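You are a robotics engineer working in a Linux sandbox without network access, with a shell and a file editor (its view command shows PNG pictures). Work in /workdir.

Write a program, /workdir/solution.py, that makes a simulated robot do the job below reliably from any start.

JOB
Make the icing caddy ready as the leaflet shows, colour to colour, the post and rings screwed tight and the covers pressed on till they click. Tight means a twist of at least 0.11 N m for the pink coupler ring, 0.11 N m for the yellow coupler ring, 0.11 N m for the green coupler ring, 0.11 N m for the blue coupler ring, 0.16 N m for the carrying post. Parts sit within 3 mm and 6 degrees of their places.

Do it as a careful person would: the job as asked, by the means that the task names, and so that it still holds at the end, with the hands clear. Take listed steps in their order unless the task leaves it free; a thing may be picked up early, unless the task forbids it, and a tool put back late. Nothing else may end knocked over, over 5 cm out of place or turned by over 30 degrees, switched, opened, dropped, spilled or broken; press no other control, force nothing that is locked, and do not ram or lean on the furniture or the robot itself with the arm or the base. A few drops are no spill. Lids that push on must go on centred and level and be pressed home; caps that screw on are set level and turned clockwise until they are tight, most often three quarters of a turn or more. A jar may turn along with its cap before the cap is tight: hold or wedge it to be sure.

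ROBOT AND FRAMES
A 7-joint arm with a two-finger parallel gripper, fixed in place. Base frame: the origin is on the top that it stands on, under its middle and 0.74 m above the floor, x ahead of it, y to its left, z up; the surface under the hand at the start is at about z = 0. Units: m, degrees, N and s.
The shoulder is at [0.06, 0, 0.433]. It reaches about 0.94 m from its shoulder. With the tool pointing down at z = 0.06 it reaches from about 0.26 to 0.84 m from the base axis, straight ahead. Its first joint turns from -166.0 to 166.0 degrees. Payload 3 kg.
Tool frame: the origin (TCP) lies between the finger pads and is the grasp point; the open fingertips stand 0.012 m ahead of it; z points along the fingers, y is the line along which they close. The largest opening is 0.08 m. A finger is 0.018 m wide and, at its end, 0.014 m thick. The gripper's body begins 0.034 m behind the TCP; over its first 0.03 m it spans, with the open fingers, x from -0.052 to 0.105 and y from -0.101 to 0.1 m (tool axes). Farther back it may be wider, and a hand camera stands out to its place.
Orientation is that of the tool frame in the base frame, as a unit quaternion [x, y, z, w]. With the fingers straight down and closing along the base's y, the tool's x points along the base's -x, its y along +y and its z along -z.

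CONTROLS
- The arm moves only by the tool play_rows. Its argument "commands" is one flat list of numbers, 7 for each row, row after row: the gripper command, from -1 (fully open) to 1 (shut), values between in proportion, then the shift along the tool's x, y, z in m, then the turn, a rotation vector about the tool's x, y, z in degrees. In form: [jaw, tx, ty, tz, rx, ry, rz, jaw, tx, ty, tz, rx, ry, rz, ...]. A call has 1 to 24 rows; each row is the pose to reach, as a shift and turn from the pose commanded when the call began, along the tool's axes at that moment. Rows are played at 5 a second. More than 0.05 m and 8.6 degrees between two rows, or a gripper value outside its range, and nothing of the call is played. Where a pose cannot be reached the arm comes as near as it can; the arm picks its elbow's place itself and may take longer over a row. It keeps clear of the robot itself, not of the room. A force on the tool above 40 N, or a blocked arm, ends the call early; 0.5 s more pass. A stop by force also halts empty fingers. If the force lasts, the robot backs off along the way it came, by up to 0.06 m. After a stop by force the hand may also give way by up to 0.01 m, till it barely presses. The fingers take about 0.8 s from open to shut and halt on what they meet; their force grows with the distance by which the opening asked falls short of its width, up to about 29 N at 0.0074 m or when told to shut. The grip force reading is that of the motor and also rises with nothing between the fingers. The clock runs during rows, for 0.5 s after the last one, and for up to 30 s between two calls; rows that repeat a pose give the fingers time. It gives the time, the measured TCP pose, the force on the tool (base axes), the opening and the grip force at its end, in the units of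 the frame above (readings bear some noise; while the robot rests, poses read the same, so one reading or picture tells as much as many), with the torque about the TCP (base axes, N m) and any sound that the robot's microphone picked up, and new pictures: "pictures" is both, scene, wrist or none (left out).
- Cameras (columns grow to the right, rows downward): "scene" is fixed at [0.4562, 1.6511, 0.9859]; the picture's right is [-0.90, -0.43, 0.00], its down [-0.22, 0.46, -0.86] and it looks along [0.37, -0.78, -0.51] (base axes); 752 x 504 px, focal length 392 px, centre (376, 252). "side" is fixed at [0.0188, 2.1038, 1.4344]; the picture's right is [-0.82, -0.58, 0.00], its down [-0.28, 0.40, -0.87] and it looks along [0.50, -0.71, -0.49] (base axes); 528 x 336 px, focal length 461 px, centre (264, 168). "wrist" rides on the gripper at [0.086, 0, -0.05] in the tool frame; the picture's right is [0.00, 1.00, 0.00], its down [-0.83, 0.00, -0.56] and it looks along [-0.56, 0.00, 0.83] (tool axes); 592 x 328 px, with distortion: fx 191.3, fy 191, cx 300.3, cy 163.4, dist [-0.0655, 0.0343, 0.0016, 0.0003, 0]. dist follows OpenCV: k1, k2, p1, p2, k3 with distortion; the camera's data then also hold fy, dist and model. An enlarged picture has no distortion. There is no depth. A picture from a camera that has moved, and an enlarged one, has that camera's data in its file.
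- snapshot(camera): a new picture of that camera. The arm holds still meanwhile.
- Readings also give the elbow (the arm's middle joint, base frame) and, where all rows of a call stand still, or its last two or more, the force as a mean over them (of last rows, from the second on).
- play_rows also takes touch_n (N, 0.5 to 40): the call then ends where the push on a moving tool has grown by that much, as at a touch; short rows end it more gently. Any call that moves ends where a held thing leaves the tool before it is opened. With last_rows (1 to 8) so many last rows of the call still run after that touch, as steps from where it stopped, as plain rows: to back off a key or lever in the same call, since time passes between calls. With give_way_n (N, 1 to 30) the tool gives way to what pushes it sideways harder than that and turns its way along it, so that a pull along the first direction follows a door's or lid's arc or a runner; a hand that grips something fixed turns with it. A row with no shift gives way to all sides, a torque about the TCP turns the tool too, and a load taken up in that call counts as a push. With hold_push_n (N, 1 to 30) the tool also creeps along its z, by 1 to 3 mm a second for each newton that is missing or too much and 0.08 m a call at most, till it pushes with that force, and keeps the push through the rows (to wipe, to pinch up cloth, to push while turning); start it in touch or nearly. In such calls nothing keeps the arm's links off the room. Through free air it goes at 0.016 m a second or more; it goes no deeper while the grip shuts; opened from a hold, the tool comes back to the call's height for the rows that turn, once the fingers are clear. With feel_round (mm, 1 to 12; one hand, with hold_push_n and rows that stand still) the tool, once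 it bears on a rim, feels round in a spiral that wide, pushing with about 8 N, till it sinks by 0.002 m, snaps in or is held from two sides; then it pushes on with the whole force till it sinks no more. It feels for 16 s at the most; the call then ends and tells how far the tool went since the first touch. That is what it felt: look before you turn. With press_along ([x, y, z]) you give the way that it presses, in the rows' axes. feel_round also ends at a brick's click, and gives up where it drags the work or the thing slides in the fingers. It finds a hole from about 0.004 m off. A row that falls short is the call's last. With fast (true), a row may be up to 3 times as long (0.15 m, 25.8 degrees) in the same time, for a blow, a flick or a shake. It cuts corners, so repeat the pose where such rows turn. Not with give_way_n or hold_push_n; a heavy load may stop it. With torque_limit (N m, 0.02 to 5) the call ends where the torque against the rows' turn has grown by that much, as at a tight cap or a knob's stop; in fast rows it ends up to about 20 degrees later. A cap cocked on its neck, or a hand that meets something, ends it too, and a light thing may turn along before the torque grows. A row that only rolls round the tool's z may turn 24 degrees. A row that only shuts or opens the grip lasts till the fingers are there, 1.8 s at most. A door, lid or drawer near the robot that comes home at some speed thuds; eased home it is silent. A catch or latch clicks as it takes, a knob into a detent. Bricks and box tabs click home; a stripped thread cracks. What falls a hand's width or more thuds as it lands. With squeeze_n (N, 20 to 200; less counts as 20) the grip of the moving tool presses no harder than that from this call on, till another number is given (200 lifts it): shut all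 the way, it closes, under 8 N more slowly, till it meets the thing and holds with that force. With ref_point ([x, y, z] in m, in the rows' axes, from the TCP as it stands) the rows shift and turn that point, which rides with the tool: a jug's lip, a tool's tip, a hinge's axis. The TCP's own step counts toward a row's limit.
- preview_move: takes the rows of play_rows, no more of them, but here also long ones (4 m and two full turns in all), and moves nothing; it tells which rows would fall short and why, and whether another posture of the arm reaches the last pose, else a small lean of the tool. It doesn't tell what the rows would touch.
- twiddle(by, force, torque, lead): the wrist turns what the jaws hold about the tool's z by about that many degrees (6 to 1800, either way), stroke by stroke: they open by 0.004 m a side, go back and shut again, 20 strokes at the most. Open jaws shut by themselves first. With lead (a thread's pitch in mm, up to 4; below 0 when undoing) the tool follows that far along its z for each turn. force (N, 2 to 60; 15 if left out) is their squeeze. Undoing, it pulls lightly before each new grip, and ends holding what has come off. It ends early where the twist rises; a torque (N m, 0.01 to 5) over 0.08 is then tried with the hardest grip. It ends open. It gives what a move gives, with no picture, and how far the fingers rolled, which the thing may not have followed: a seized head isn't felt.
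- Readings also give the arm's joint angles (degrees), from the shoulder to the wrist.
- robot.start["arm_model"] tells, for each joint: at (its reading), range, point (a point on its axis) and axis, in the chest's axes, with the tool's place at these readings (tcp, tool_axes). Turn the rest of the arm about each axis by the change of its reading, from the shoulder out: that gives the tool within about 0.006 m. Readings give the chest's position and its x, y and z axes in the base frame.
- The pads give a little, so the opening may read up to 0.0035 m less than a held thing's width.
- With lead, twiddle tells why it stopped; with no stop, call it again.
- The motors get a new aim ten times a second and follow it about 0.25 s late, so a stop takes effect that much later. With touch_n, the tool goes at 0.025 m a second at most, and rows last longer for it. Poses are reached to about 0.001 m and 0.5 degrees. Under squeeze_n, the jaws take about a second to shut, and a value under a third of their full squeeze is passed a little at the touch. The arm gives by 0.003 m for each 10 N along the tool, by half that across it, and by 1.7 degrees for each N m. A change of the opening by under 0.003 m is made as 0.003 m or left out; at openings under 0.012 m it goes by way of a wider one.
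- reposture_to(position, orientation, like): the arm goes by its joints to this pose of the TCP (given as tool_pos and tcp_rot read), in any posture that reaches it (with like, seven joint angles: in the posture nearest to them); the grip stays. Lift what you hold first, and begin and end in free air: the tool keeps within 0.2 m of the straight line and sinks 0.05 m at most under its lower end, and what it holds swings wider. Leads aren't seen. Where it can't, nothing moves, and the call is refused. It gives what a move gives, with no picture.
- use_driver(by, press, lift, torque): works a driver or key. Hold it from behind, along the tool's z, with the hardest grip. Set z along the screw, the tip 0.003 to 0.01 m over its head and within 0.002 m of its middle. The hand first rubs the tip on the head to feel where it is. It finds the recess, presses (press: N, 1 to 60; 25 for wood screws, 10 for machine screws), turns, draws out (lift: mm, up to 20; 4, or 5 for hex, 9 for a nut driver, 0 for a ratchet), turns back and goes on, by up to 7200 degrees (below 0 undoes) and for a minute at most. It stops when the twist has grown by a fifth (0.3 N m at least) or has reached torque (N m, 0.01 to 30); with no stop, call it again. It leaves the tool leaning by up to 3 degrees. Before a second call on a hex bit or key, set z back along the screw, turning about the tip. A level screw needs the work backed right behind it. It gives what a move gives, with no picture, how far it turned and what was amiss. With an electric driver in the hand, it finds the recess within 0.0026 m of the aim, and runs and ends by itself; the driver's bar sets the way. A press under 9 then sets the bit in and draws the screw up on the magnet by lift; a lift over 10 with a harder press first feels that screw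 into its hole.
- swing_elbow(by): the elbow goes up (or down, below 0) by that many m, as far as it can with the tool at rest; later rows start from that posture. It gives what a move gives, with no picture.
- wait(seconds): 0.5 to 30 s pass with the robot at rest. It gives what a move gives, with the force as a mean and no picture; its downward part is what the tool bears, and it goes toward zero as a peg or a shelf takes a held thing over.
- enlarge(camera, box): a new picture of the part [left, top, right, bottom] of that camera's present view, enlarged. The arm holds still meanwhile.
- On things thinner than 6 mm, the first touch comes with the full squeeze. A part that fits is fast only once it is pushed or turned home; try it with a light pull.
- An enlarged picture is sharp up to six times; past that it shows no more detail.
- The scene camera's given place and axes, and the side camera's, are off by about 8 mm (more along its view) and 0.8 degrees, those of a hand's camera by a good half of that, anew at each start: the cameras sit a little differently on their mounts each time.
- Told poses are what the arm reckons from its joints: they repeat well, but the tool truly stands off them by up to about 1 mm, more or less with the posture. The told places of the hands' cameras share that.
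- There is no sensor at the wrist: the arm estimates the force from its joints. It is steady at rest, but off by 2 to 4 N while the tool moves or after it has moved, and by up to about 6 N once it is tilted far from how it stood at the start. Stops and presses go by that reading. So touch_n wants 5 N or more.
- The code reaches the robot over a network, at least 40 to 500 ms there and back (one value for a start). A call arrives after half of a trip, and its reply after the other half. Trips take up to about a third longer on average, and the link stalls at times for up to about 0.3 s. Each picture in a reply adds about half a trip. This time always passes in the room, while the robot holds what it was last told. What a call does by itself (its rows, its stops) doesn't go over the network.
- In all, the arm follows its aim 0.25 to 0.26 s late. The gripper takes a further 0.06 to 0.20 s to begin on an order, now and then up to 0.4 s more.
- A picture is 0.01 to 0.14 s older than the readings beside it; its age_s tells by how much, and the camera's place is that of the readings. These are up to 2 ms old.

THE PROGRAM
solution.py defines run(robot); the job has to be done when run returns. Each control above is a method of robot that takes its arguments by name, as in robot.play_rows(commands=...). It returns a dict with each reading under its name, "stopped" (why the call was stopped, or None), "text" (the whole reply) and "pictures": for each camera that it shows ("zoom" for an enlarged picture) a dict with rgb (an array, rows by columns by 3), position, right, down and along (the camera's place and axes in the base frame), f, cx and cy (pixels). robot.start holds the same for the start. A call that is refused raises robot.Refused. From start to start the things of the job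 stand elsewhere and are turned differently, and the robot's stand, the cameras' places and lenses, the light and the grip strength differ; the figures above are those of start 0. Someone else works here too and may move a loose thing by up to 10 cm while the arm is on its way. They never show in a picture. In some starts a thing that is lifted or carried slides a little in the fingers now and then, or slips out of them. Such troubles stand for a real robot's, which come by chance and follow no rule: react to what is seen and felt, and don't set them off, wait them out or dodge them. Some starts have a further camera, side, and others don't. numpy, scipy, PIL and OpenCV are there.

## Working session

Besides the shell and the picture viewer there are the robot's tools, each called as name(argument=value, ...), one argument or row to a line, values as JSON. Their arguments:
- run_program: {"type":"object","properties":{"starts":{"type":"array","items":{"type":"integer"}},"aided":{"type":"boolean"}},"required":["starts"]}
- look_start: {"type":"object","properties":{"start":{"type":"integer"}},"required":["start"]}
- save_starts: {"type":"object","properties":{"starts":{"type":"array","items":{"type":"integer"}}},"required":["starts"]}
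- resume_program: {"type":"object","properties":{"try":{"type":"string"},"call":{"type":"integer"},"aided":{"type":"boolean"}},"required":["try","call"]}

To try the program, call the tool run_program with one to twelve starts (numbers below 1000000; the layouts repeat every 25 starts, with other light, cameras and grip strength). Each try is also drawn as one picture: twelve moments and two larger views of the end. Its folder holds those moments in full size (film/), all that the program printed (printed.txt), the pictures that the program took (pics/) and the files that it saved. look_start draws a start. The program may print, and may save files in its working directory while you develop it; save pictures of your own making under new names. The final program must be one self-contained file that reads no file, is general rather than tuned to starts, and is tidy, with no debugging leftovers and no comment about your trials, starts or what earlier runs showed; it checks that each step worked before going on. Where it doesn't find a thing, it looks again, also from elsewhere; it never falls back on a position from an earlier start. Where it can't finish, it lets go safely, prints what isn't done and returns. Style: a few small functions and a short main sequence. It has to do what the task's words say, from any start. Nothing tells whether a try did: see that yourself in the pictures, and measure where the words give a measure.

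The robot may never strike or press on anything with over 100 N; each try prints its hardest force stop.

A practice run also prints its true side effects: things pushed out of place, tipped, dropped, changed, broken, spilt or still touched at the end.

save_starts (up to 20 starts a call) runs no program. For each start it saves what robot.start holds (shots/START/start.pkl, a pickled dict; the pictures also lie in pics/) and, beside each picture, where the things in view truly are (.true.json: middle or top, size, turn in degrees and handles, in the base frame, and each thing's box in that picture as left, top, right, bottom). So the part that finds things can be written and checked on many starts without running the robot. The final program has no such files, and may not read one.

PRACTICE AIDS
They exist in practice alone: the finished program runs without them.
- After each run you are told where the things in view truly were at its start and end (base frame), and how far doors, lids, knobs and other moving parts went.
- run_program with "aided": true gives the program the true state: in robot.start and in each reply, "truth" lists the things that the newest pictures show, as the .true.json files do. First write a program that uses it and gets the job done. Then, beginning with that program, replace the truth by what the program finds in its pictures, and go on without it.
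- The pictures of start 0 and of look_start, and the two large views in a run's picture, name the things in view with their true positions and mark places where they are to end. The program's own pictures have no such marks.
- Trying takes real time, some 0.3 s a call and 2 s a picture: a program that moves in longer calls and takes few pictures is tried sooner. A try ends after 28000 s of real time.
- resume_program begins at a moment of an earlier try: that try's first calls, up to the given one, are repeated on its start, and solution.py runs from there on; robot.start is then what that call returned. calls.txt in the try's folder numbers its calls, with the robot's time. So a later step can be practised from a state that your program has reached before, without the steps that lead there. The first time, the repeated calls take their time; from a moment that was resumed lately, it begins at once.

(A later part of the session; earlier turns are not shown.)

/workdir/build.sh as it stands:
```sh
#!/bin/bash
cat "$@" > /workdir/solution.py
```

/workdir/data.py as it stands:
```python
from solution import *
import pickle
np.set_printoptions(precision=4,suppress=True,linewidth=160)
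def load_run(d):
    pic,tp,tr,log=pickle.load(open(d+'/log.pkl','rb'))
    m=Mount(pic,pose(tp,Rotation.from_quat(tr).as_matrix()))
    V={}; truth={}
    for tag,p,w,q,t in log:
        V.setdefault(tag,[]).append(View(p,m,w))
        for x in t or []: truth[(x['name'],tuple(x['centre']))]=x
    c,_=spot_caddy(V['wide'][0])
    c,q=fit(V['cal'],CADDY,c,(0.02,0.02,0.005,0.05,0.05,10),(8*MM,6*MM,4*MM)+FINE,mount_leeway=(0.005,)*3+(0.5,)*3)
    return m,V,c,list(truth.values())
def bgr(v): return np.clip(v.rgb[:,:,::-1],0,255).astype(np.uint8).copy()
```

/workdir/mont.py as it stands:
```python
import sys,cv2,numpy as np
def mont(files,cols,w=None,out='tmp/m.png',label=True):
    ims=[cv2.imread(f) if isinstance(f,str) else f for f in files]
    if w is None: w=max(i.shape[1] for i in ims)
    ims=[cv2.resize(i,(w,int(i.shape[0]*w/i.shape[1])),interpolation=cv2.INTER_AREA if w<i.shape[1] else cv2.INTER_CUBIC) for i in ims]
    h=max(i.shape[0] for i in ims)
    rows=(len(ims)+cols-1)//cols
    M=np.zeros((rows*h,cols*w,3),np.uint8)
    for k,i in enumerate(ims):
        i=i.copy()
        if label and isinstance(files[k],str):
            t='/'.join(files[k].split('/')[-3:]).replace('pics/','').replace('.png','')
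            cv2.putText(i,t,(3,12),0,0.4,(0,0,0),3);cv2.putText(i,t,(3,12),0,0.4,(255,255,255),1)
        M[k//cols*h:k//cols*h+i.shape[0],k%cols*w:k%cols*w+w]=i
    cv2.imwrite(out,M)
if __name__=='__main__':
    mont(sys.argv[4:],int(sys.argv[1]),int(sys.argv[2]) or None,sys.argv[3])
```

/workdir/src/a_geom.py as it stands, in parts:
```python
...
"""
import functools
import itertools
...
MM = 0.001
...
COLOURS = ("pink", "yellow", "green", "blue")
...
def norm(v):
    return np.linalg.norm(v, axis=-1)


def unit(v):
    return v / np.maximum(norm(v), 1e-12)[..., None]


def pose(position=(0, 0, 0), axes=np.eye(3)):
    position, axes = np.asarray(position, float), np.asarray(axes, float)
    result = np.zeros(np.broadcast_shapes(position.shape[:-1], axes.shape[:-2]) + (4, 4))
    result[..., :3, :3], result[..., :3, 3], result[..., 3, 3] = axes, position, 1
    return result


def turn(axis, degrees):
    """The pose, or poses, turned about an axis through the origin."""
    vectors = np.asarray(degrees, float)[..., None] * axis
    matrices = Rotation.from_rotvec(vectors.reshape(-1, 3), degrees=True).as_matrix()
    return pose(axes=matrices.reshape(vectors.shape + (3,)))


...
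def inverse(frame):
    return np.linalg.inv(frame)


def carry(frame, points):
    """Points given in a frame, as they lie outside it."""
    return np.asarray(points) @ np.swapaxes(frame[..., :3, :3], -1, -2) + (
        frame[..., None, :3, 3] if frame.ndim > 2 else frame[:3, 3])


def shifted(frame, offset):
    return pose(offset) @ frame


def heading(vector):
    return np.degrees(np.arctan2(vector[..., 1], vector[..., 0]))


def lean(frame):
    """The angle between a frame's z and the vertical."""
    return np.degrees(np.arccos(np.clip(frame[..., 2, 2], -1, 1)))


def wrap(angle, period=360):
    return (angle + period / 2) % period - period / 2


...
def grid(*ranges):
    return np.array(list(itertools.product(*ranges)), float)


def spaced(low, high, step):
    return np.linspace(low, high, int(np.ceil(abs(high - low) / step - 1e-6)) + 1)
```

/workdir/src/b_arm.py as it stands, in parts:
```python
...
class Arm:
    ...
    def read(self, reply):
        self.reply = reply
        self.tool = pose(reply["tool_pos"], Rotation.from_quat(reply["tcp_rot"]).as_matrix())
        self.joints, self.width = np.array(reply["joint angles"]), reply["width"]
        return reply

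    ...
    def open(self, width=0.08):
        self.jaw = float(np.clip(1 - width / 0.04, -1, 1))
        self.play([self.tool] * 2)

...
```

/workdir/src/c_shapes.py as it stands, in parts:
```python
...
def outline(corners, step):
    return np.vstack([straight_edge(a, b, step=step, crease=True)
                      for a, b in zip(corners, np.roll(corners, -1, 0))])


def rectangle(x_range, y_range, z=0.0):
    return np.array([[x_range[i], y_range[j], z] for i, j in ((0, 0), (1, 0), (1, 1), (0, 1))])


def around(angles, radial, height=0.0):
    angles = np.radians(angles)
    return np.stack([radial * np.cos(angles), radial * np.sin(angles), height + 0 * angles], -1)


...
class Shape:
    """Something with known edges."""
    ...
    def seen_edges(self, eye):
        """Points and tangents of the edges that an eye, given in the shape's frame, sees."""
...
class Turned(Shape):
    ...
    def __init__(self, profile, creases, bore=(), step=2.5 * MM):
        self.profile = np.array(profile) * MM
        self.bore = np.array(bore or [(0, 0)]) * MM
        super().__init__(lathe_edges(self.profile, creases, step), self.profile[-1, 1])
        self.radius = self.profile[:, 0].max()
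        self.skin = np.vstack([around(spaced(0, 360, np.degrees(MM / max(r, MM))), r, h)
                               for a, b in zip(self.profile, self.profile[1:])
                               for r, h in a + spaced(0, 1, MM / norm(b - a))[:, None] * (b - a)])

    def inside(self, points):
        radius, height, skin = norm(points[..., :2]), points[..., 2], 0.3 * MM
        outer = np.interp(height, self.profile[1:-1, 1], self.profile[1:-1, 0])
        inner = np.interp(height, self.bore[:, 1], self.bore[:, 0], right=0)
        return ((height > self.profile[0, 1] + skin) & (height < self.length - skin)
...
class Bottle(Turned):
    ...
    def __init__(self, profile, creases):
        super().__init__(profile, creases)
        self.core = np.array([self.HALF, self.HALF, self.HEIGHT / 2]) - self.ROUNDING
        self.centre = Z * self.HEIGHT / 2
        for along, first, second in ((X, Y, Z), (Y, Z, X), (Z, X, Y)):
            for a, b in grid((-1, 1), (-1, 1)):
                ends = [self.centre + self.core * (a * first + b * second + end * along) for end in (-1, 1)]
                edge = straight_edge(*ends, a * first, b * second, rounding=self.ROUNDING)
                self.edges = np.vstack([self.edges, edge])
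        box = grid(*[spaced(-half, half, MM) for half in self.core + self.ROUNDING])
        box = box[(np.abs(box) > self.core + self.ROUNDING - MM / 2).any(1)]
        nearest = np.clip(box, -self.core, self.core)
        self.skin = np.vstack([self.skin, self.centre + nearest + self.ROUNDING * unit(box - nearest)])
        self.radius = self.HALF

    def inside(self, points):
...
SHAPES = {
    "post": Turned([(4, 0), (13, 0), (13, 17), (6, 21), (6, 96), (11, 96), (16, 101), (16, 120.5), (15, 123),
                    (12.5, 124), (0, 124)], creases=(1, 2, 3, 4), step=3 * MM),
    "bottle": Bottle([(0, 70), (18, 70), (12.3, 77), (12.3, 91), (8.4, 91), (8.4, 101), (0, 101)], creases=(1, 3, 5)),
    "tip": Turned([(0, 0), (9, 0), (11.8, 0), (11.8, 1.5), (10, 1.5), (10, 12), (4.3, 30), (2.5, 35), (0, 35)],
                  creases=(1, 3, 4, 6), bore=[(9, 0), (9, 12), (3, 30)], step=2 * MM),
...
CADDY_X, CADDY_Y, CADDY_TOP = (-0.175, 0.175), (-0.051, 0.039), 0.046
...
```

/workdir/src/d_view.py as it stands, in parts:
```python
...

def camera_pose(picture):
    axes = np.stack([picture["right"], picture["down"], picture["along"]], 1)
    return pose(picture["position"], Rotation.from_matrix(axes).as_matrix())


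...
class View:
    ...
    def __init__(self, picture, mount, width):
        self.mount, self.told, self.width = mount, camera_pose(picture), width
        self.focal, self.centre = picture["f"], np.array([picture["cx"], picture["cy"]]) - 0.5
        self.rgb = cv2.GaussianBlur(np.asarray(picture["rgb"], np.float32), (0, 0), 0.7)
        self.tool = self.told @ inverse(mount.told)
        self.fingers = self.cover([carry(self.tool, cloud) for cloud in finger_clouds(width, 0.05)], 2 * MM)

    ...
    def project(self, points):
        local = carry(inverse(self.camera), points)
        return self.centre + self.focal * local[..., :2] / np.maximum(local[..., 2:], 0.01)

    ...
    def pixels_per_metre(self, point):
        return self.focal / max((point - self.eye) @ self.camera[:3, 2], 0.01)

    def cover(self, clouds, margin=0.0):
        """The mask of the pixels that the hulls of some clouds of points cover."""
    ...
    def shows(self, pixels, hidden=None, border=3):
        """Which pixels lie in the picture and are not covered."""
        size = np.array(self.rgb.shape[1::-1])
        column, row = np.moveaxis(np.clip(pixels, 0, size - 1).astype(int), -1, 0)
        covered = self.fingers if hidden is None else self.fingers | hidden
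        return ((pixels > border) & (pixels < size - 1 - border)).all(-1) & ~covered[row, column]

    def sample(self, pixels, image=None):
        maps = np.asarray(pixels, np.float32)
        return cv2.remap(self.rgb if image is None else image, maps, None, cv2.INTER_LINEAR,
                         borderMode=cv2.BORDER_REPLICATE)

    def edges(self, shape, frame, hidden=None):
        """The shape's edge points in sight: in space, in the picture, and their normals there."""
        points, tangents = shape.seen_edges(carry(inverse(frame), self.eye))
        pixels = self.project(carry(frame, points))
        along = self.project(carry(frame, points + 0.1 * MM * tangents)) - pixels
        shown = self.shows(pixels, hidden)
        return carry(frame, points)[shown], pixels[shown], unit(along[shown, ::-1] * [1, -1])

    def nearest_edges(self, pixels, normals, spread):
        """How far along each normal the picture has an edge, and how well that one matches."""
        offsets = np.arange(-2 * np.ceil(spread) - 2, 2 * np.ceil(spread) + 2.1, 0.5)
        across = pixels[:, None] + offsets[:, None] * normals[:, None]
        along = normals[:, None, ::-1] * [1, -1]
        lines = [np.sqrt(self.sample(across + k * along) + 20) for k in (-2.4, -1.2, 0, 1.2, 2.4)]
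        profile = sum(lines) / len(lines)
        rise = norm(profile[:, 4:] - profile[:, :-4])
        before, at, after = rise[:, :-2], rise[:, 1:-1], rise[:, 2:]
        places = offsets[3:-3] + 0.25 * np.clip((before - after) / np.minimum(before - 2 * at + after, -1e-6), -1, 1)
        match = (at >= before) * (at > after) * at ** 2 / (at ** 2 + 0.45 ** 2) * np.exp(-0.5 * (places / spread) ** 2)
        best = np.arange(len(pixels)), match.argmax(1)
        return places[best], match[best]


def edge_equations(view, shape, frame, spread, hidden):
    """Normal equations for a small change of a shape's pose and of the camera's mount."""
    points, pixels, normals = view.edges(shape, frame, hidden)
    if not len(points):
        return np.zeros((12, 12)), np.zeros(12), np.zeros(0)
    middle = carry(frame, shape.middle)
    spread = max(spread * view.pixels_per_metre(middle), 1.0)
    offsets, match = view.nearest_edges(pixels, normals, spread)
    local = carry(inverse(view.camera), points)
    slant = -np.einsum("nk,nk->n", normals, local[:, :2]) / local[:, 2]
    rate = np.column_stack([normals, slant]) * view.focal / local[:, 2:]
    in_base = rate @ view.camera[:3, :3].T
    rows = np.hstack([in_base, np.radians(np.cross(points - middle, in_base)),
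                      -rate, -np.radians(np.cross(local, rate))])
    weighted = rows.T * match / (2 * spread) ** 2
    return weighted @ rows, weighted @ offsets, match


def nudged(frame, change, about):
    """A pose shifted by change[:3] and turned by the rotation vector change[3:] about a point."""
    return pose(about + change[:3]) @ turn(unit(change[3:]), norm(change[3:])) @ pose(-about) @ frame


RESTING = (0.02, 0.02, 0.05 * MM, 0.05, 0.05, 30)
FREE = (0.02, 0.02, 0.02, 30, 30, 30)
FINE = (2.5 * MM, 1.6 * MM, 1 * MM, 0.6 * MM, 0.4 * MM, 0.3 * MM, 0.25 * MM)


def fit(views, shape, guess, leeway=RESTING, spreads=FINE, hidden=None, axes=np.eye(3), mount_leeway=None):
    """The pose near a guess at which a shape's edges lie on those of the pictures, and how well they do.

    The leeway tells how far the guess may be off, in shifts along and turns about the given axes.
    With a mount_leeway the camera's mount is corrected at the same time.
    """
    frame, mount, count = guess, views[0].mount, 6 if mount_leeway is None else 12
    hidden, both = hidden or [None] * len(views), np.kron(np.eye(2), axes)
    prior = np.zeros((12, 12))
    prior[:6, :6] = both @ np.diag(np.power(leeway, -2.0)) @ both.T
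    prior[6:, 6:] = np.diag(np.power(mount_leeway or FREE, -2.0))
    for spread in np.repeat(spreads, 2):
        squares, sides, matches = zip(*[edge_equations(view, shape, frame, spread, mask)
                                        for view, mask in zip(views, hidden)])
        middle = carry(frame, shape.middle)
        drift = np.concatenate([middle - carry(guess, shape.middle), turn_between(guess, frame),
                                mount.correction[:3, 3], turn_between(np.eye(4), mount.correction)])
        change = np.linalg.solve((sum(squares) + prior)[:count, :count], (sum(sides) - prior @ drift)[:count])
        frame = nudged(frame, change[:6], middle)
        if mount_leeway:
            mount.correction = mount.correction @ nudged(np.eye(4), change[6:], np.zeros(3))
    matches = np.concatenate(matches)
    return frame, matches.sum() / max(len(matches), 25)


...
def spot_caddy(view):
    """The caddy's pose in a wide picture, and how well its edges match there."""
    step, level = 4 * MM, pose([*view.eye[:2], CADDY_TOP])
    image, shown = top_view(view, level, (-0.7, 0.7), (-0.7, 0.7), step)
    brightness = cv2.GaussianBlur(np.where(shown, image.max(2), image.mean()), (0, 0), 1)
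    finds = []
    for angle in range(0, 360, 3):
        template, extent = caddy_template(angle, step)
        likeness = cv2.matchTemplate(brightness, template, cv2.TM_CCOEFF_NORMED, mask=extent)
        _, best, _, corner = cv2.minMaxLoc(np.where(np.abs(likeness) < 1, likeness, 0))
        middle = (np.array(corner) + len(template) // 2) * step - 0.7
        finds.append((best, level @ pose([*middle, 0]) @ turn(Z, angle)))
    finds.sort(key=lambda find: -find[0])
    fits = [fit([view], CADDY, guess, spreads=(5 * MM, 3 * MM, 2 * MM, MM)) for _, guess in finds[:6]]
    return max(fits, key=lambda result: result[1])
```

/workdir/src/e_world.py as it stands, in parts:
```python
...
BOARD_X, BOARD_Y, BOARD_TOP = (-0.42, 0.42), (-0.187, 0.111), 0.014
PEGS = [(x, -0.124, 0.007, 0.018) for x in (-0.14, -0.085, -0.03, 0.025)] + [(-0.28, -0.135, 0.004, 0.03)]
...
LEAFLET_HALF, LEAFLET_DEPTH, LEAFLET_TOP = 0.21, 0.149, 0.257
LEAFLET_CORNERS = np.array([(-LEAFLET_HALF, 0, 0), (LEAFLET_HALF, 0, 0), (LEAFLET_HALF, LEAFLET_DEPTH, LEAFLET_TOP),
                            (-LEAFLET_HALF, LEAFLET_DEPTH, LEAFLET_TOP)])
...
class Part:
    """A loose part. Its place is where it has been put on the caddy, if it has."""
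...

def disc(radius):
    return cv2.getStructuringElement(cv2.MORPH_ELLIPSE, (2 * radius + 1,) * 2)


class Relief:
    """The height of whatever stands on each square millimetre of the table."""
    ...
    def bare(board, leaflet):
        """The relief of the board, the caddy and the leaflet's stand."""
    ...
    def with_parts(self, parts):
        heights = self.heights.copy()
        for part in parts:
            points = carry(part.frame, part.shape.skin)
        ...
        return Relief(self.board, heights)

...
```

View /workdir/tmp/m.png

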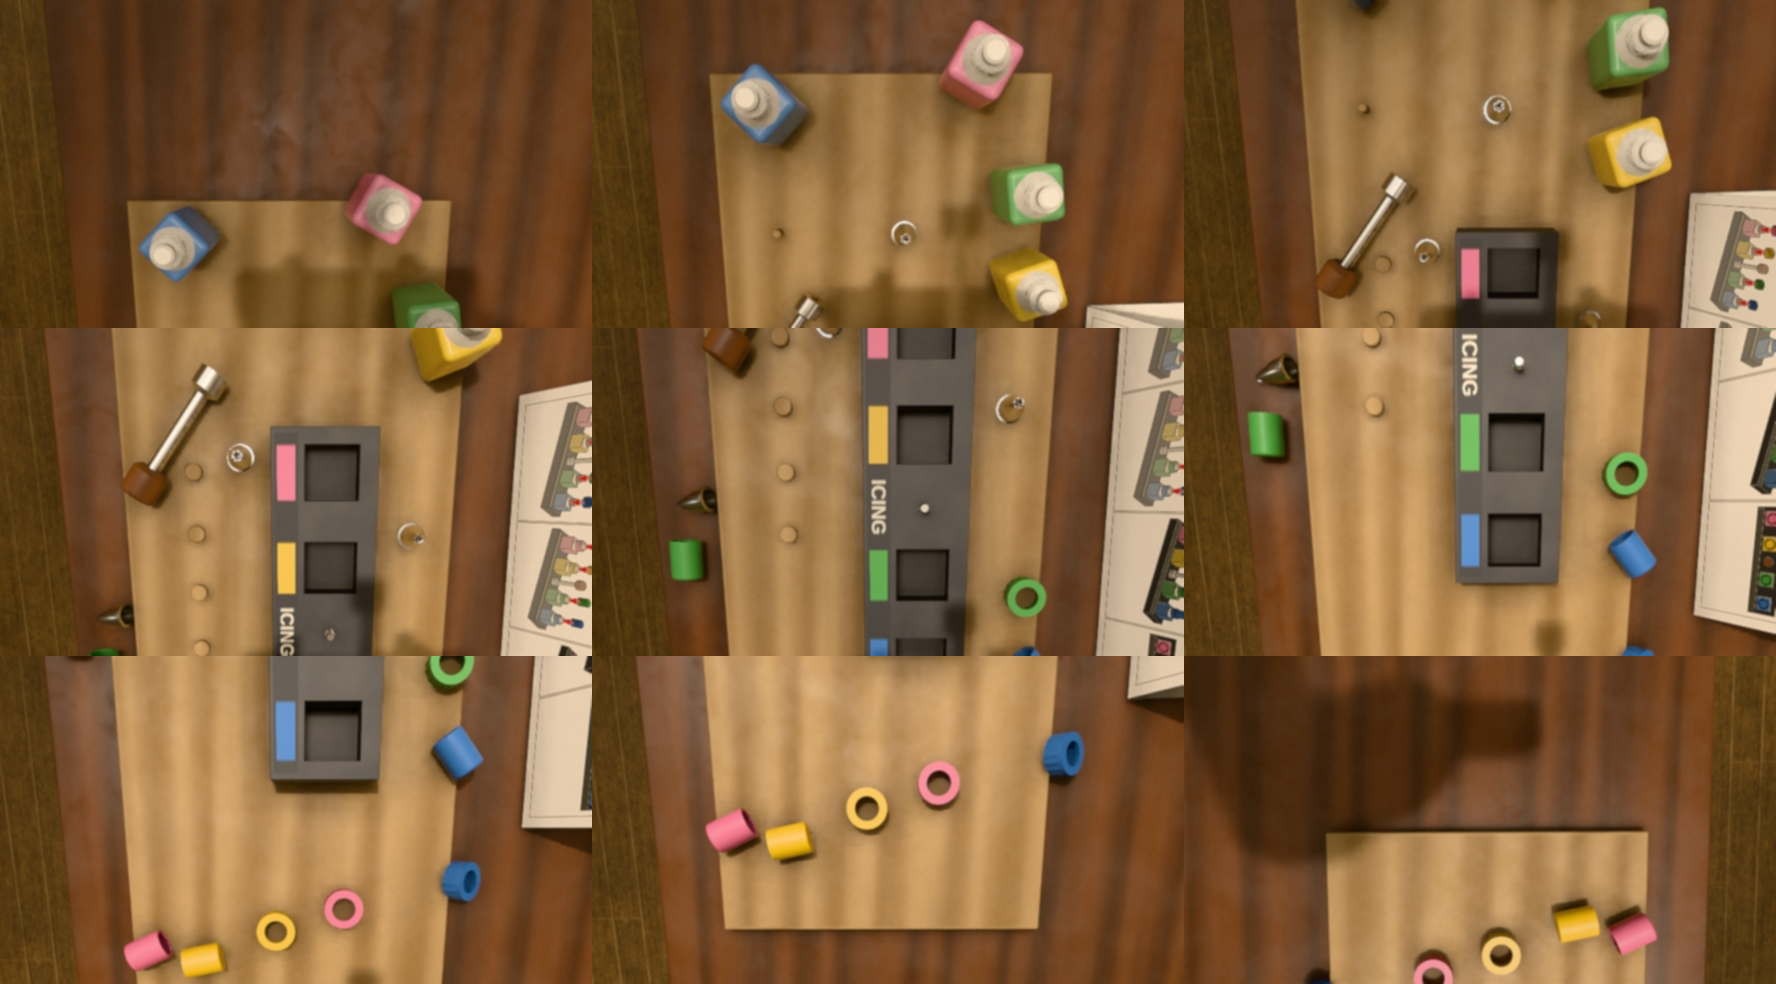

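```bash
cd /workdir && python3 - <<'E'
import re
s=open('src/d_view.py').read()
s=s.replace('''def edge_equations(''','''def edge_equations(''')
s=s.replace('''        return places[best], match[best]
''','''        return places[best], match[best]

    @functools.cached_property
    def hsv(self):
        return cv2.cvtColor(self.rgb, cv2.COLOR_RGB2HSV)

    def coloured(self, colour, board_hue):
        """The mask of the pixels of a colour. Hues count from the board's, which takes out the cast."""
        low, high, least = HUES[colour]
        hue = (self.hsv[..., 0] - board_hue) % 360
        return ((hue > low) & (hue < high) & (self.hsv[..., 1] > least) & (self.hsv[..., 2] > 20)).astype(np.float32)

    @functools.cached_property
    def gradients(self):
        """The structure tensor's parts xx, xy and yy, over all colour channels."""
        down, right = np.gradient(np.sqrt(self.rgb + 20), axis=(0, 1))
        return [(first * second).sum(2) for first, second in ((right, right), (right, down), (down, down))]

    def corners(self, blur):
        """How strongly the picture changes in all directions near each pixel."""
        xx, xy, yy = [cv2.GaussianBlur(part, (0, 0), blur) for part in self.gradients]
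        return np.sqrt(np.maximum(0, (xx + yy) / 2 - np.hypot((xx - yy) / 2, xy)))

    def edge_maps(self, tolerance):
        """For each of 12 directions, how strong an edge across it runs near each pixel."""
        xx, xy, yy = [cv2.GaussianBlur(part, (0, 0), 0.8) for part in self.gradients]
        square = np.hypot(xx - yy, 2 * xy)
        strength, direction = square / (square + 0.25 ** 2), np.degrees(np.arctan2(2 * xy, xx - yy)) / 2
        maps = [strength * (np.abs(wrap(direction - angle, 180)) < 20) for angle in range(0, 180, 15)]
        return np.array([cv2.GaussianBlur(cv2.dilate(one, disc(int(tolerance))), (0, 0), tolerance / 2) for one in maps])
''')
s=s.replace('''def camera_pose(picture):''','''# From and to which hue a colour goes, counted from the board's, and its least saturation.
HUES = {"pink": (270, 333, 0.15), "yellow": (3.5, 28, 0.33), "green": (40, 130, 0.2), "blue": (140, 220, 0.08)}


def disc(radius):
    return cv2.getStructuringElement(cv2.MORPH_ELLIPSE, (2 * radius + 1,) * 2)


def camera_pose(picture):''')
s=s.replace('''    return frame, matches.sum() / max(len(matches), 25)
''','''    return Fit(frame, matches.sum() / max(len(matches), 25), (matches - 0.4).sum())
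''')
s=s.replace('''RESTING = (0.02''','''Fit = collections.namedtuple("Fit", "frame quality evidence")
RESTING = (0.02''')
s=s.replace("key=lambda result: result[1])","key=lambda result: result.quality)")
open('src/d_view.py','w').write(s)
s=open('src/e_world.py').read()
s=s.replace('''def disc(radius):
    return cv2.getStructuringElement(cv2.MORPH_ELLIPSE, (2 * radius + 1,) * 2)


''','')
open('src/e_world.py','w').write(s)
s=open('src/a_geom.py').read()
s=s.replace("import functools","import collections\nimport functools")
open('src/a_geom.py','w').write(s)
s=open('data.py').read()
s=s.replace("c,_=spot_caddy(V['wide'][0])","c=spot_caddy(V['wide'][0]).frame").replace("c,q=fit(","c,q,_=fit(")
open('data.py','w').write(s)
E
cat > src/g_find.py <<'E'


# ---------------------------------------------------------------- finding things

# How each kind of part may rest: the lean of its axis, and the step in which its heading is tried.
ATTITUDES = {
    "post": [(0, 360), (88.3, 6)],
    "bottle": [(0, 15), (90, 12)],
    "tip": [(0, 360), (107, 15)],
    "ring": [(0, 360), (180, 360), (90, 18), (38, 30), (142, 30)],
    "cover": [(0, 360), (180, 360), (90, 18)],
}
LEVELS = (0, BOARD_TOP, CADDY_TOP)
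SEARCH_X, SEARCH_Y = (-0.62, 0.58), (-0.24, 0.32)
TILE = 0.04
LEAFLET = Shape(outline(LEAFLET_CORNERS, 10 * MM))


def grounded(shape, frame, level):
    """The frame moved up or down till the shape touches a level."""
    return shifted(frame, Z * (level - carry(frame, shape.skin)[:, 2].min()))


@functools.cache
def resting_poses(kind):
    """The ways in which a part may rest on the level 0 with its middle over the origin."""
    shape, frames = SHAPES[kind], []
    for tilt, step in ATTITUDES[kind]:
        headings = np.arange(0, 90 if kind == "bottle" and not tilt else 360, step)
        frames += [*turn(Z, headings) @ grounded(shape, turn(Y, tilt) @ pose(-shape.middle), 0)]
    return np.array(frames)


def spot_leaflet(views, board):
    """The pose of the leaflet's lower edge: it is white just inside its outline and not outside."""
    options = grid(spaced(-0.16, 0.16, 0.01), spaced(0.1, 0.26, 0.01), spaced(-12, 12, 2))
    frames = board @ pose(options * [1, 1, 0]) @ turn(Z, options[:, 2])
    rim, likeness = LEAFLET.edges[::2, :3], 0
    outward = 0.01 * unit(rim - LEAFLET_CORNERS.mean(0))
    for view in views:
        white = cv2.GaussianBlur((view.hsv[..., 1] < 0.33) * view.hsv[..., 2], (0, 0), 1.5)
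        inner, outer = [view.project(carry(frames, rim + side * outward)) for side in (-1, 1)]
        likeness += ((view.sample(inner, white) - view.sample(outer, white)) * view.shows(outer)).sum(1)
    return fit(views, LEAFLET, frames[likeness.argmax()], spreads=(6 * MM, 4 * MM, 2 * MM, MM))


class Finder:
    """Looks for loose parts in some pictures, leaving out what is covered by things known already."""

    def __init__(self, views, world, known):
        self.views, self.world = views, world
        self.hidden = [view.cover(world.fixtures(), 2 * MM) for view in views]
        self.maps, self.masks = {}, {}
        for part in known:
            self.leave_out(part)

    def leave_out(self, part):
        for view, hidden in zip(self.views, self.hidden):
            hidden |= view.cover([carry(part.frame, cloud) for cloud in part.shape.hulls], MM)

    def mask(self, index, colour, scale):
        """Where a picture has a part's colour, or the glints of steel."""
        if (index, colour) not in self.masks:
            view = self.views[index]
            mask = view.coloured(colour, self.world.hue) if colour else view.corners(4 * MM * scale) > 0.09
            self.masks[index, colour] = (mask * ~self.hidden[index]).astype(np.float32)
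        return self.masks[index, colour]

    def best_view(self, point):
        """The index of the picture that shows a point most squarely, or None."""
        ring = point + around(np.arange(0, 360, 30), 0.02)
        merits = [view.shows(view.project(ring), hidden).mean() + 0.5 * unit(view.eye - point)[2]
                  - 2 * (not view.shows(view.project(point))) for view, hidden in zip(self.views, self.hidden)]
        return int(np.argmax(merits)) if max(merits) > 0.5 else None

    def guesses(self, kind, colour, centre):
        """The likeliest resting poses with their middles in one tile: likeness, pose and the eye."""
        shape, index = SHAPES[kind], self.best_view(centre + Z * 0.02)
        if index is None:
            return []
        view, offsets = self.views[index], grid(*[spaced(-TILE / 2, TILE / 2, 2.5 * MM)] * 2, [0])
        scale = view.pixels_per_metre(centre)
        mask, found = self.mask(index, colour, scale), []
        if view.sample(view.project(centre + offsets + Z * shape.radius)[None], mask).mean() < 0.04:
            return []
        if index not in self.maps:
            self.maps[index] = view.edge_maps(1.5 * MM * scale + 0.5)
        for frame in shifted(resting_poses(kind), centre):
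            points, tangents = shape.seen_edges(carry(inverse(frame), view.eye))
            points, tangents = [some[::1 + len(some) // 70] for some in (points, tangents)]
            middle, pixels = carry(frame, shape.middle), view.project(carry(frame, points))
            bins = np.round(heading(view.project(carry(frame, points + MM * tangents)) - pixels) / 15 + 6) % 12
            shifts = view.project(middle + offsets)[:, None] - view.project(middle)
            column, row = np.moveaxis(np.clip(pixels + shifts, 0, view.size - 1).round().astype(int), -1, 0)
            likeness = (self.maps[index][bins.astype(int), row, column] * ~self.hidden[index][row, column]).mean(1)
            if colour:
                likeness *= view.sample(view.project(carry(frame, shape.paint)) + shifts, mask).mean(1) ** 0.5
            found.append((likeness.max(), shifted(frame, offsets[likeness.argmax()]), view.eye))
        return sorted(found, key=lambda guess: -guess[0])[:4]

    def judge(self, kind, colour, guess, leeway=RESTING, spreads=FINE[:5]):
        """Fits a guess in the pictures that show it; a wrong colour counts against it."""
        shape, middle = SHAPES[kind], carry(guess, SHAPES[kind].middle)
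        indices = [index for index, view in enumerate(self.views) if view.shows(view.project(middle), border=12)]
        if not indices:
            return Fit(guess, 0, 0)
        views, hidden = zip(*[(self.views[index], self.hidden[index]) for index in indices])
        frame, quality, evidence = fit(views, shape, guess, leeway, spreads, hidden)
        shares = [view.sample(view.project(carry(frame, shape.paint))[None], self.mask(index, colour, 0)).mean()
                  for index, view in zip(indices, views) if colour]
        share = min(1, max(shares, default=1) / 0.7)
        return Fit(frame, quality * share, evidence * share)

    def on_levels(self, kind, frame, eye):
        """The poses along the eye's line of sight in which a guess rests on a level that is there."""
        shape = SHAPES[kind]
        middle = carry(frame, shape.middle)
        for level in LEVELS:
            rise = grounded(shape, frame, level)[2, 3] - frame[2, 3]
            shift = (eye - middle) * rise / (eye - middle)[2]
            floor = self.world.floor.top(middle + shift + around(np.arange(0, 360, 45), shape.radius))
            if np.abs(floor - level).min() < MM:
                yield shifted(frame, shift)

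    def search(self, kind, colour, centres, count=1):
        """The best fits of a kind of part in some tiles, each in a place of its own."""
        guesses = [guess for centre in centres for guess in self.guesses(kind, colour, centre)]
        guesses.sort(key=lambda guess: -guess[0])
        middles, fits = np.zeros((0, 3)), []
        for likeness, frame, eye in guesses:
            middle = carry(frame, SHAPES[kind].middle)
            if (norm(middles - middle) < 0.02).sum() < 4 and len(middles) < 4 * count + 6:
                middles = np.vstack([middles, middle])
                fits += [self.judge(kind, colour, guess) for guess in self.on_levels(kind, frame, eye)]
        chosen = []
        for one in sorted(fits, key=lambda one: -one.evidence):
            apart = [norm(carry(one.frame, SHAPES[kind].middle) - carry(other.frame, SHAPES[kind].middle)) > 0.02
                     for other in chosen]
            if all(apart):
                chosen.append(one)
        return chosen[:count]
E
python3 - <<'E'
s=open('/workdir/src/d_view.py').read()
s=s.replace("        self.tool = self.told @ inverse(mount.told)\n","        self.size, self.tool = mount.size, self.told @ inverse(mount.told)\n")
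s=s.replace("""        size = np.array(self.rgb.shape[1::-1])
        column, row = np.moveaxis(np.clip(pixels, 0, size - 1).astype(int), -1, 0)""","""        column, row = np.moveaxis(np.clip(pixels, 0, self.size - 1).astype(int), -1, 0)""").replace("(pixels < size - 1 - border)","(pixels < self.size - 1 - border)")
open('/workdir/src/d_view.py','w').write(s)
s=open('/workdir/src/c_shapes.py').read()
s=s.replace('''                               for r, h in a + spaced(0, 1, MM / norm(b - a))[:, None] * (b - a)])
''','''                               for r, h in a + spaced(0, 1, MM / norm(b - a))[:, None] * (b - a)])
        self.hulls = [np.vstack([around(np.arange(0, 360, 15), *corner) for corner in ends])
                      for ends in zip(self.profile, self.profile[1:])]
        self.paint = np.vstack([around(np.arange(0, 360, 30), 0.85 * self.radius, share * self.length)
                                for share in (0.25, 0.75)])
''')
s=s.replace('''        self.radius = self.HALF
''','''        corners = self.centre + grid(*[(-1, 1)] * 3) * (self.core + self.ROUNDING)
        self.radius, self.hulls = self.HALF, self.hulls + [corners]
        self.paint = np.vstack([corners * [0.8, 0.8, 0] + Z * height for height in (0.01, 0.035, 0.06)])
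''')
open('/workdir/src/c_shapes.py','w').write(s)
s=open('/workdir/src/e_world.py').read()
s+='''

class World:
    """What is known of the table: the board, the caddy, the leaflet and the parts."""

    def __init__(self, caddy, leaflet, hue):
        self.caddy, self.leaflet, self.hue, self.parts = caddy, leaflet, hue, []
        self.board = pose(caddy[:3, 3] * [1, 1, 0]) @ turn(Z, heading(caddy[:3, 0]))
        self.floor = Relief.bare(self.board, leaflet)

    def fixtures(self):
        """Clouds whose hulls cover the things that could be mistaken for parts."""
        caddy = [carry(self.board, rectangle(CADDY_X, CADDY_Y, z)) for z in (BOARD_TOP, CADDY_TOP)]
        stand = carry(self.leaflet, np.vstack([LEAFLET_CORNERS, LEAFLET_CORNERS[:2] + 2 * LEAFLET_DEPTH * Y]))
        pegs = [carry(self.board, [x, y, 0] + np.vstack([around(np.arange(0, 360, 30), radius, z) for z in (BOARD_TOP, top)]))
                for x, y, radius, top in PEGS]
        return [np.vstack(caddy), stand, *pegs]

    def tiles(self, near=None, reach=0.0):
        """The middles of the tiles in which to search, on the floor, all or those near a point."""
        centres = carry(self.board, grid(np.arange(*SEARCH_X, TILE), np.arange(*SEARCH_Y, TILE), [0]) + [TILE / 2, TILE / 2, 0])
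        if near is not None:
            steps = TILE * np.arange(-round(reach / TILE), round(reach / TILE) + 1)
            centres = near * [1, 1, 0] + grid(steps, steps, [0])
        return centres + Z * np.minimum(self.floor.top(centres), BOARD_TOP)[:, None]

    def relief(self, without=None):
        return self.floor.with_parts([part for part in self.parts if part is not without])
'''
open('/workdir/src/e_world.py','w').write(s)
E
cat > t2.py <<'E'
from data import *
import time,sys
from mont import mont
def draw(v,parts):
    im=bgr(v)
    for p in parts:
        _,px,_=v.edges(p.shape,p.frame)
        for u in px: cv2.circle(im,(int(u[0]*16),int(u[1]*16)),8,(255,0,255) if p.colour!='pink' else (0,255,0),-1,shift=4)
    return im
if __name__=='__main__':
  for s in sys.argv[1:]:
    m,V,c,t=load_run(f'runs/006_start{s}')
    board=pose(c[:3,3]*[1,1,0])@turn(Z,heading(c[:3,0]))
    t0=time.time()
    L=spot_leaflet(V['wide']+V['survey'],board)
    v=V['cal'][0]
    pts=carry(board,grid(spaced(-0.2,0.2,0.01),(-0.08,-0.1,0.07),[BOARD_TOP]))
    hue=np.median(v.sample(v.project(pts)[None],v.hsv)[0,:,0])
    W=World(c,L.frame,hue)
    print('start',s,'leaflet',(inverse(board)@L.frame)[:3,3],wrap(heading(L.frame[:3,0])-heading(board[:3,0])),L.quality,'hue',hue,time.time()-t0)
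    F=Finder(V['survey'],W,[])
    for kind in ('bottle','post','ring','cover','tip'):
        for colour in (COLOURS if kind not in('post','tip') else [None]):
            t0=time.time()
            r=F.search(kind,colour,W.tiles(),5 if kind=='tip' else 2)
            n=4 if kind=='tip' else 1
            for f in r[:n]:
                p=Part(kind,colour,f.frame); W.parts.append(p); F.leave_out(p)
                tt=[x for x in t if kind in x['name'].split()[-1] and (not colour or colour in x['name'])]
                e=min(tt,key=lambda x:norm(np.array(x['centre'])-p.middle)) if tt else None
                print('  %-14s q %.2f ev %4.0f lean %3.0f'%(p,f.quality,f.evidence,lean(f.frame)),((p.middle-e['centre'])*1e3).round(1) if e else p.middle,e and e['tilt'],'| next',[(round(g.quality,2).item(),round(g.evidence)) for g in r[n:]],'%.1fs'%(time.time()-t0))
    mont([draw(v,W.parts) for v in V['survey'][:9]],3,592,f'tmp/d{s}.png')
E
./build.sh src/[a-g]_*.py && python3 t2.py 3
```

```text
start 3 leaflet [0.0059 0.1762 0.    ] 1.716305943576259 0.7904017595427216 hue 33.503155 1.3210718631744385
  pink bottle    q 0.40 ev    1 lean   0 [-2.8 -1.1 -0.5] 0 | next [(0.08, -24)] 1.9s
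  yellow bottle  q 0.61 ev   74 lean   0 [-0.8  0.  -0.5] 0 | next [(0.33, 21)] 2.9s
  green bottle   q 0.44 ev   51 lean   0 [-0.5  0.2 -0.5] 0 | next [(0.1, -12)] 2.0s
  blue bottle    q 0.55 ev   73 lean   0 [-1.1 -0.4 -0.5] 0 | next [(0.11, -14)] 2.2s
  post           q 0.75 ev  109 lean  88 [0.5767 0.3877 0.0288] None | next [(0.42, 6)] 10.5s
  pink ring      q 0.83 ev   94 lean   0 [-1.3 -0.2  0. ] 0 | next [(0.82, 15)] 1.9s
  yellow ring    q 0.76 ev  114 lean   0 [-1.2 -0.3  0. ] 0 | next [(0.46, 22)] 2.5s
  green ring     q 0.83 ev  102 lean   0 [-0.9  0.1 -0. ] 0 | next [(0.46, 13)] 1.9s
  blue ring      q 0.79 ev   85 lean  38 [-1.4 -0.  -0.3] 40 | next [(0.24, 5)] 2.0s
  pink cover     q 0.71 ev  100 lean  90 [-0.7  0.6 -0. ] 90 | next [(0.45, 7)] 1.3s
  yellow cover   q 0.75 ev  114 lean  90 [-0.1 -0.1  0. ] 90 | next [(0.43, 7)] 1.6s
  green cover    q 0.75 ev   67 lean  90 [-0.9 -0.8 -0. ] 90 | next [(0.36, 0)] 1.4s
  blue cover     q 0.82 ev   90 lean  90 [-0.4 -0.1  1. ] 90 | next [(0.21, 9)] 1.4s
  tip            q 0.64 ev   89 lean 107 [-0.8 -0.3 -0. ] 107 | next [(0.49, 40)] 5.6s
  tip            q 0.76 ev   87 lean   0 [-1.1  0.3 -0.5] 0 | next [(0.49, 40)] 5.6s
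  tip            q 0.77 ev   85 lean   0 [-0.1  0.2 -0.5] 0 | next [(0.49, 40)] 5.6s
  tip            q 0.75 ev   84 lean   0 [-1.   0.1 -0.5] 0 | next [(0.49, 40)] 5.6s
```

```bash
cd /workdir && (python3 t2.py 0 5 > tmp/a.txt & python3 t2.py 6 9 > tmp/b.txt; wait); cat tmp/a.txt tmp/b.txt | cut -c1-110
```

```text
start 0 leaflet [-0.0357  0.1695  0.    ] 1.7132952360038871 0.8469041368086535 hue 31.2206 1.2865076065063477
  pink bottle    q 0.47 ev   54 lean   0 [ 0.4 -0.1 -0.5] 0 | next [(0.27, -3)] 1.9s
  yellow bottle  q 0.59 ev   67 lean   0 [ 0.   0.1 -0.5] 0 | next [(0.1, 2)] 2.9s
  green bottle   q 0.50 ev   35 lean   0 [-0.4 -0.1 -0.5] 0 | next [(0.07, -8)] 1.6s
  blue bottle    q 0.57 ev   67 lean   0 [ 0.3 -0.3 -0.5] 0 | next [(0.19, -6)] 2.3s
  post           q 0.74 ev  102 lean  88 [0.7153 0.1872 0.0288] None | next [(0.48, 5)] 17.1s
  pink ring      q 0.79 ev  138 lean   0 [ 0.3  0.7 -0. ] 0 | next [(0.18, 8)] 1.6s
  yellow ring    q 0.84 ev   95 lean   0 [ 0.   0.3 -0. ] 0 | next [(0.52, 28)] 2.7s
  green ring     q 0.83 ev  136 lean   0 [ 0.8 -0.4 -0. ] 0 | next [(0.48, 18)] 1.6s
  blue ring      q 0.74 ev   79 lean  90 [0.3 1.  0.2] 90 | next [(0.41, 1)] 1.5s
  pink cover     q 0.70 ev   91 lean  90 [ 0.2 -0.  -0. ] 90 | next [(0.37, 8)] 1.2s
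  yellow cover   q 0.76 ev   74 lean  90 [-0.5  0.5 -0. ] 90 | next [(0.37, 17)] 1.6s
  green cover    q 0.82 ev   82 lean  90 [ 0.   0.5 -0. ] 90 | next [(0.54, 13)] 1.2s
  blue cover     q 0.75 ev   67 lean  90 [-0.1  1.  -0. ] 90 | next [(0.42, 13)] 1.1s
  tip            q 0.72 ev  118 lean   0 [-0.  -0.4 -0.5] 0 | next [(0.52, 44)] 8.3s
  tip            q 0.68 ev  108 lean   0 [ 0.  -0.3 -0.5] 0 | next [(0.52, 44)] 8.4s
  tip            q 0.74 ev   86 lean   0 [ 0.2 -0.1 -0.5] 0 | next [(0.52, 44)] 8.4s
  tip            q 0.62 ev   53 lean 107 [ 0.3 -0.2 -0. ] 107 | next [(0.52, 44)] 8.4s
start 5 leaflet [0.0348 0.1845 0.    ] 3.7247628438300353 0.8323406601538553 hue 33.409977 1.3440618515014648
  pink bottle    q 0.60 ev   71 lean   0 [ 1.3  1.  -0.5] 0 | next [(0.11, -12)] 2.2s
  yellow bottle  q 0.60 ev   71 lean   0 [ 0.8  1.3 -0.5] 0 | next [(0.19, -19)] 3.5s
  green bottle   q 0.71 ev   36 lean  90 [ 1.   1.2 -0. ] 90 | next [(0.7, 15)] 1.7s
  blue bottle    q 0.42 ev   50 lean   0 [ 1.   1.4 -0.5] 0 | next [(0.05, -18)] 1.8s
  post           q 0.75 ev  111 lean  88 [ 0.6516 -0.5705  0.0288] None | next [(0.46, 18)] 13.6s
  pink ring      q 0.81 ev   91 lean  38 [0.7 1.4 0.7] 38 | next [(0.48, 19)] 1.6s
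  yellow ring    q 0.44 ev   10 lean  90 [ 207.3 -218.6   -5.8] 0 | next [(0.07, 8)] 3.0s
  green ring     q 0.89 ev  116 lean   0 [0.2 1.4 0. ] 0 | next [(0.54, 34)] 1.9s
  blue ring      q 0.86 ev  104 lean   0 [-0.2  1.5  0. ] 0 | next [(0.27, 14)] 1.5s
  pink cover     q 0.76 ev   77 lean  90 [ 0.4  1.6 -0. ] 90 | next [(0.3, 6)] 1.3s
  yellow cover   q 0.48 ev   17 lean  90 [ -66.7 -178.8   14. ] 90 | next [(0.57, 11)] 1.7s
  green cover    q 0.84 ev   95 lean  90 [ 0.4  1.1 -0. ] 90 | next [(0.55, 12)] 1.3s
  blue cover     q 0.78 ev  118 lean  90 [ 0.1  2.  -0. ] 89 | next [(0.28, 15)] 1.1s
  tip            q 0.80 ev  148 lean   0 [ 0.5  1.  -0.5] 0 | next [(0.52, 49)] 6.5s
  tip            q 0.84 ev  103 lean   0 [ 0.3  1.3 -0.5] 0 | next [(0.52, 49)] 6.5s
  tip            q 0.80 ev  102 lean   0 [ 1.   1.1 -0.5] 0 | next [(0.52, 49)] 6.5s
  tip            q 0.81 ev   99 lean   0 [ 0.5  0.9 -0.5] 0 | next [(0.52, 49)] 6.5s
start 6 leaflet [-0.0023  0.1518  0.    ] -5.027121271910119 0.7377610364380814 hue 33.14043 1.221144676208496
  pink bottle    q 0.55 ev   27 lean   0 [-0.4 -0.4 -0.5] 0 | next [(0.17, -12)] 1.7s
  yellow bottle  q 0.94 ev   26 lean  90 [ 0.2 -1.2 -0. ] 90 | next [(0.12, 9)] 2.3s
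  green bottle   q 0.52 ev   60 lean   0 [-0.6  0.3 -0.5] 0 | next [(0.22, -4)] 1.8s
  blue bottle    q 0.58 ev   67 lean   0 [-0.7 -0.  -0.5] 0 | next [(0.08, -10)] 1.7s
  post           q 0.69 ev   87 lean  88 [0.6077 0.4819 0.0288] None | next [(0.4, 0)] 9.9s
  pink ring      q 0.82 ev   95 lean   0 [-0.2 -0.6 -0. ] 0 | next [(0.37, 20)] 1.3s
  yellow ring    q 0.84 ev   96 lean  38 [ 0.1 -1.1  0.7] 37 | next [(0.5, 23)] 2.2s
  green ring     q 0.79 ev   93 lean   0 [-0.4 -1.  -0. ] 0 | next [(0.52, 28)] 1.4s
  blue ring      q 0.86 ev  107 lean   0 [-0.3 -0.4 -0. ] 0 | next [(0.45, 18)] 1.6s
  pink cover     q 0.77 ev   77 lean  90 [-0.  -0.7 -0. ] 90 | next [(0.43, 19)] 1.1s
  yellow cover   q 0.77 ev   71 lean  90 [-0.1 -0.2 -0. ] 90 | next [(0.89, 32)] 1.4s
  green cover    q 0.75 ev   67 lean  90 [-0.5  0.3 -0. ] 90 | next [(0.46, 5)] 1.1s
  blue cover     q 0.77 ev  107 lean  90 [-0.6 -0.7 -0. ] 90 | next [(0.41, 12)] 1.0s
  tip            q 0.80 ev  103 lean   0 [-0.4 -0.6 -0.5] 0 | next [(0.48, 35)] 5.4s
  tip            q 0.81 ev  103 lean   0 [-0.2 -0.2 -0.5] 0 | next [(0.48, 35)] 5.4s
  tip            q 0.81 ev   99 lean   0 [-0.3 -0.6 -0.5] 0 | next [(0.48, 35)] 5.4s
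  tip            q 0.81 ev   48 lean   0 [-0.7  0.1 -0.5] 0 | next [(0.48, 35)] 5.4s
start 9 leaflet [0.0815 0.1496 0.    ] -1.9767122537765829 0.8496424162820454 hue 36.989407 1.2993710041046143
  pink bottle    q 0.60 ev   71 lean   0 [ 0.4 -0.6 -0.5] 0 | next [(0.17, -16)] 1.8s
  yellow bottle  q 0.63 ev   84 lean   0 [ 0.5 -0.1 -0.5] 0 | next [(0.13, 0)] 2.5s
  green bottle   q 0.49 ev   58 lean   0 [-0.2 -0.1 -0.5] 0 | next [(0.11, -11)] 1.7s
  blue bottle    q 0.66 ev   32 lean  90 [ 0.   0.1 -0. ] 90 | next [(0.46, 9)] 1.6s
  post           q 0.81 ev  158 lean  88 [0.8054 0.1571 0.0288] None | next [(0.35, -11)] 11.9s
  pink ring      q 0.85 ev  104 lean   0 [ 0.7 -0.2 -0. ] 0 | next [(0.42, 18)] 1.4s
  yellow ring    q 0.82 ev  148 lean   0 [-0.2 -0.9 -0. ] 0 | next [(0.55, 36)] 2.5s
  green ring     q 0.88 ev  105 lean   0 [ 0.6 -0.8 -0. ] 0 | next [(0.58, 41)] 1.5s
  blue ring      q 0.85 ev  159 lean   0 [ 0.2 -0.1 -0. ] 0 | next [(0.54, 10)] 1.5s
  pink cover     q 0.77 ev   73 lean  90 [ 0.2 -0.5 -0. ] 90 | next [(0.54, 21)] 1.1s
  yellow cover   q 0.78 ev   72 lean  90 [ 0.7 -0.2 -0. ] 90 | next [(0.16, 7)] 1.5s
  green cover    q 0.77 ev   71 lean  90 [ 0.4 -0.8 -0. ] 90 | next [(0.54, 20)] 1.1s
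  blue cover     q 0.81 ev  133 lean  90 [-0.1 -0.7 -0. ] 90 | next [(0.41, 0)] 1.1s
  tip            q 0.81 ev  149 lean   0 [ 0.6 -1.  -0.5] 0 | next [(0.52, 48)] 5.9s
  tip            q 0.83 ev  108 lean   0 [-0.  -0.8 -0.5] 0 | next [(0.52, 48)] 5.9s
  tip            q 0.82 ev   98 lean   0 [-0.1 -0.4 -0.5] 0 | next [(0.52, 48)] 5.9s
  tip            q 0.82 ev   93 lean   0 [ 0.1 -0.4 -0.5] 0 | next [(0.52, 48)] 5.9s
```

```bash
cd /workdir && python3 - <<'E'
from data import *
from mont import mont
ims=[]
for s in (5,0,6,9):
    m,V,c,t=load_run(f'runs/006_start{s}')
    board=pose(c[:3,3]*[1,1,0])@turn(Z,heading(c[:3,0]))
    for name in ('yellow coupler ring','yellow tip cover'):
        e=[x for x in t if x['name']==name][0]; p=np.array(e['centre'])
        for v in V['survey']:
            u=v.project(p)
            if v.shows(u,border=35):
                x,y=u.astype(int)
                pts=p+(around(np.arange(0,360,20),0.014,0.009) if 'ring' in name else around(np.arange(0,360,20),0.008,0.008))
                a=np.median(v.sample(v.project(pts)[None],v.hsv)[0],0)
                pts=carry(board,grid(spaced(-0.4,0.4,0.01),spaced(-0.17,0.1,0.01),[BOARD_TOP])); px=v.project(pts); px=px[v.shows(px)]
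                b=np.median(v.sample(px[None],v.hsv)[0],0)
                n=np.median(v.sample(v.project(p+around(np.arange(0,360,20),0.028,-0.009))[None],v.hsv)[0],0)
                print(s,name[7:],a.round(2),'board',b.round(2),'near',n.round(2))
                h=np.clip((v.hsv[y-35:y+35,x-35:x+35,0]-b[0])*15+100,0,255).astype(np.uint8)
                ims.append(np.hstack([bgr(v)[y-35:y+35,x-35:x+35],np.dstack([h]*3)]))
mont(ims,6,280,'tmp/m.png')
E
```

```text
5 coupler ring [ 49.84   0.32 254.63] board [ 35.89   0.39 254.21] near [ 36.38   0.4  254.48]
5 coupler ring [ 39.32   0.31 253.53] board [ 32.66   0.41 244.1 ] near [ 32.91   0.41 244.06]
5 tip cover [ 40.36   0.46 254.31] board [ 33.36   0.4  234.17] near [ 24.09   0.45 145.11]
5 tip cover [ 41.33   0.45 254.58] board [ 33.24   0.41 242.75] near [ 24.2    0.38 155.38]
0 coupler ring [ 36.78   0.45 253.53] board [ 30.77   0.47 238.95] near [ 31.21   0.5  225.34]
0 coupler ring [ 36.28   0.41 252.26] board [ 30.73   0.47 239.01] near [ 30.94   0.48 229.3 ]
0 tip cover [ 36.56   0.5  228.67] board [ 30.98   0.47 199.46] near [ 31.32   0.5  200.48]
0 tip cover [ 36.58   0.48 234.34] board [ 30.89   0.48 217.37] near [ 31.06   0.49 206.4 ]
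6 coupler ring [ 42.86   0.66 246.28] board [ 32.53   0.42 228.23] near [ 23.22   0.46 160.62]
6 coupler ring [ 42.88   0.67 245.66] board [ 32.32   0.42 228.47] near [ 21.83   0.42 168.95]
6 tip cover [ 44.24   0.54 254.81] board [ 32.75   0.43 230.3 ] near [ 32.64   0.44 215.81]
6 tip cover [ 40.96   0.55 254.16] board [ 32.53   0.42 228.23] near [ 32.31   0.42 213.37]
9 coupler ring [ 44.29   0.49 203.94] board [ 37.03   0.4  170.33] near [ 35.74   0.46 151.6 ]
9 coupler ring [ 43.22   0.44 208.49] board [ 36.56   0.41 181.42] near [ 35.31   0.4  159.46]
9 tip cover [ 43.9    0.54 203.07] board [ 37.03   0.4  170.33] near [ 36.63   0.41 162.63]
9 tip cover [ 43.52   0.53 207.75] board [ 36.56   0.41 181.42] near [ 36.15   0.39 167.95]
```

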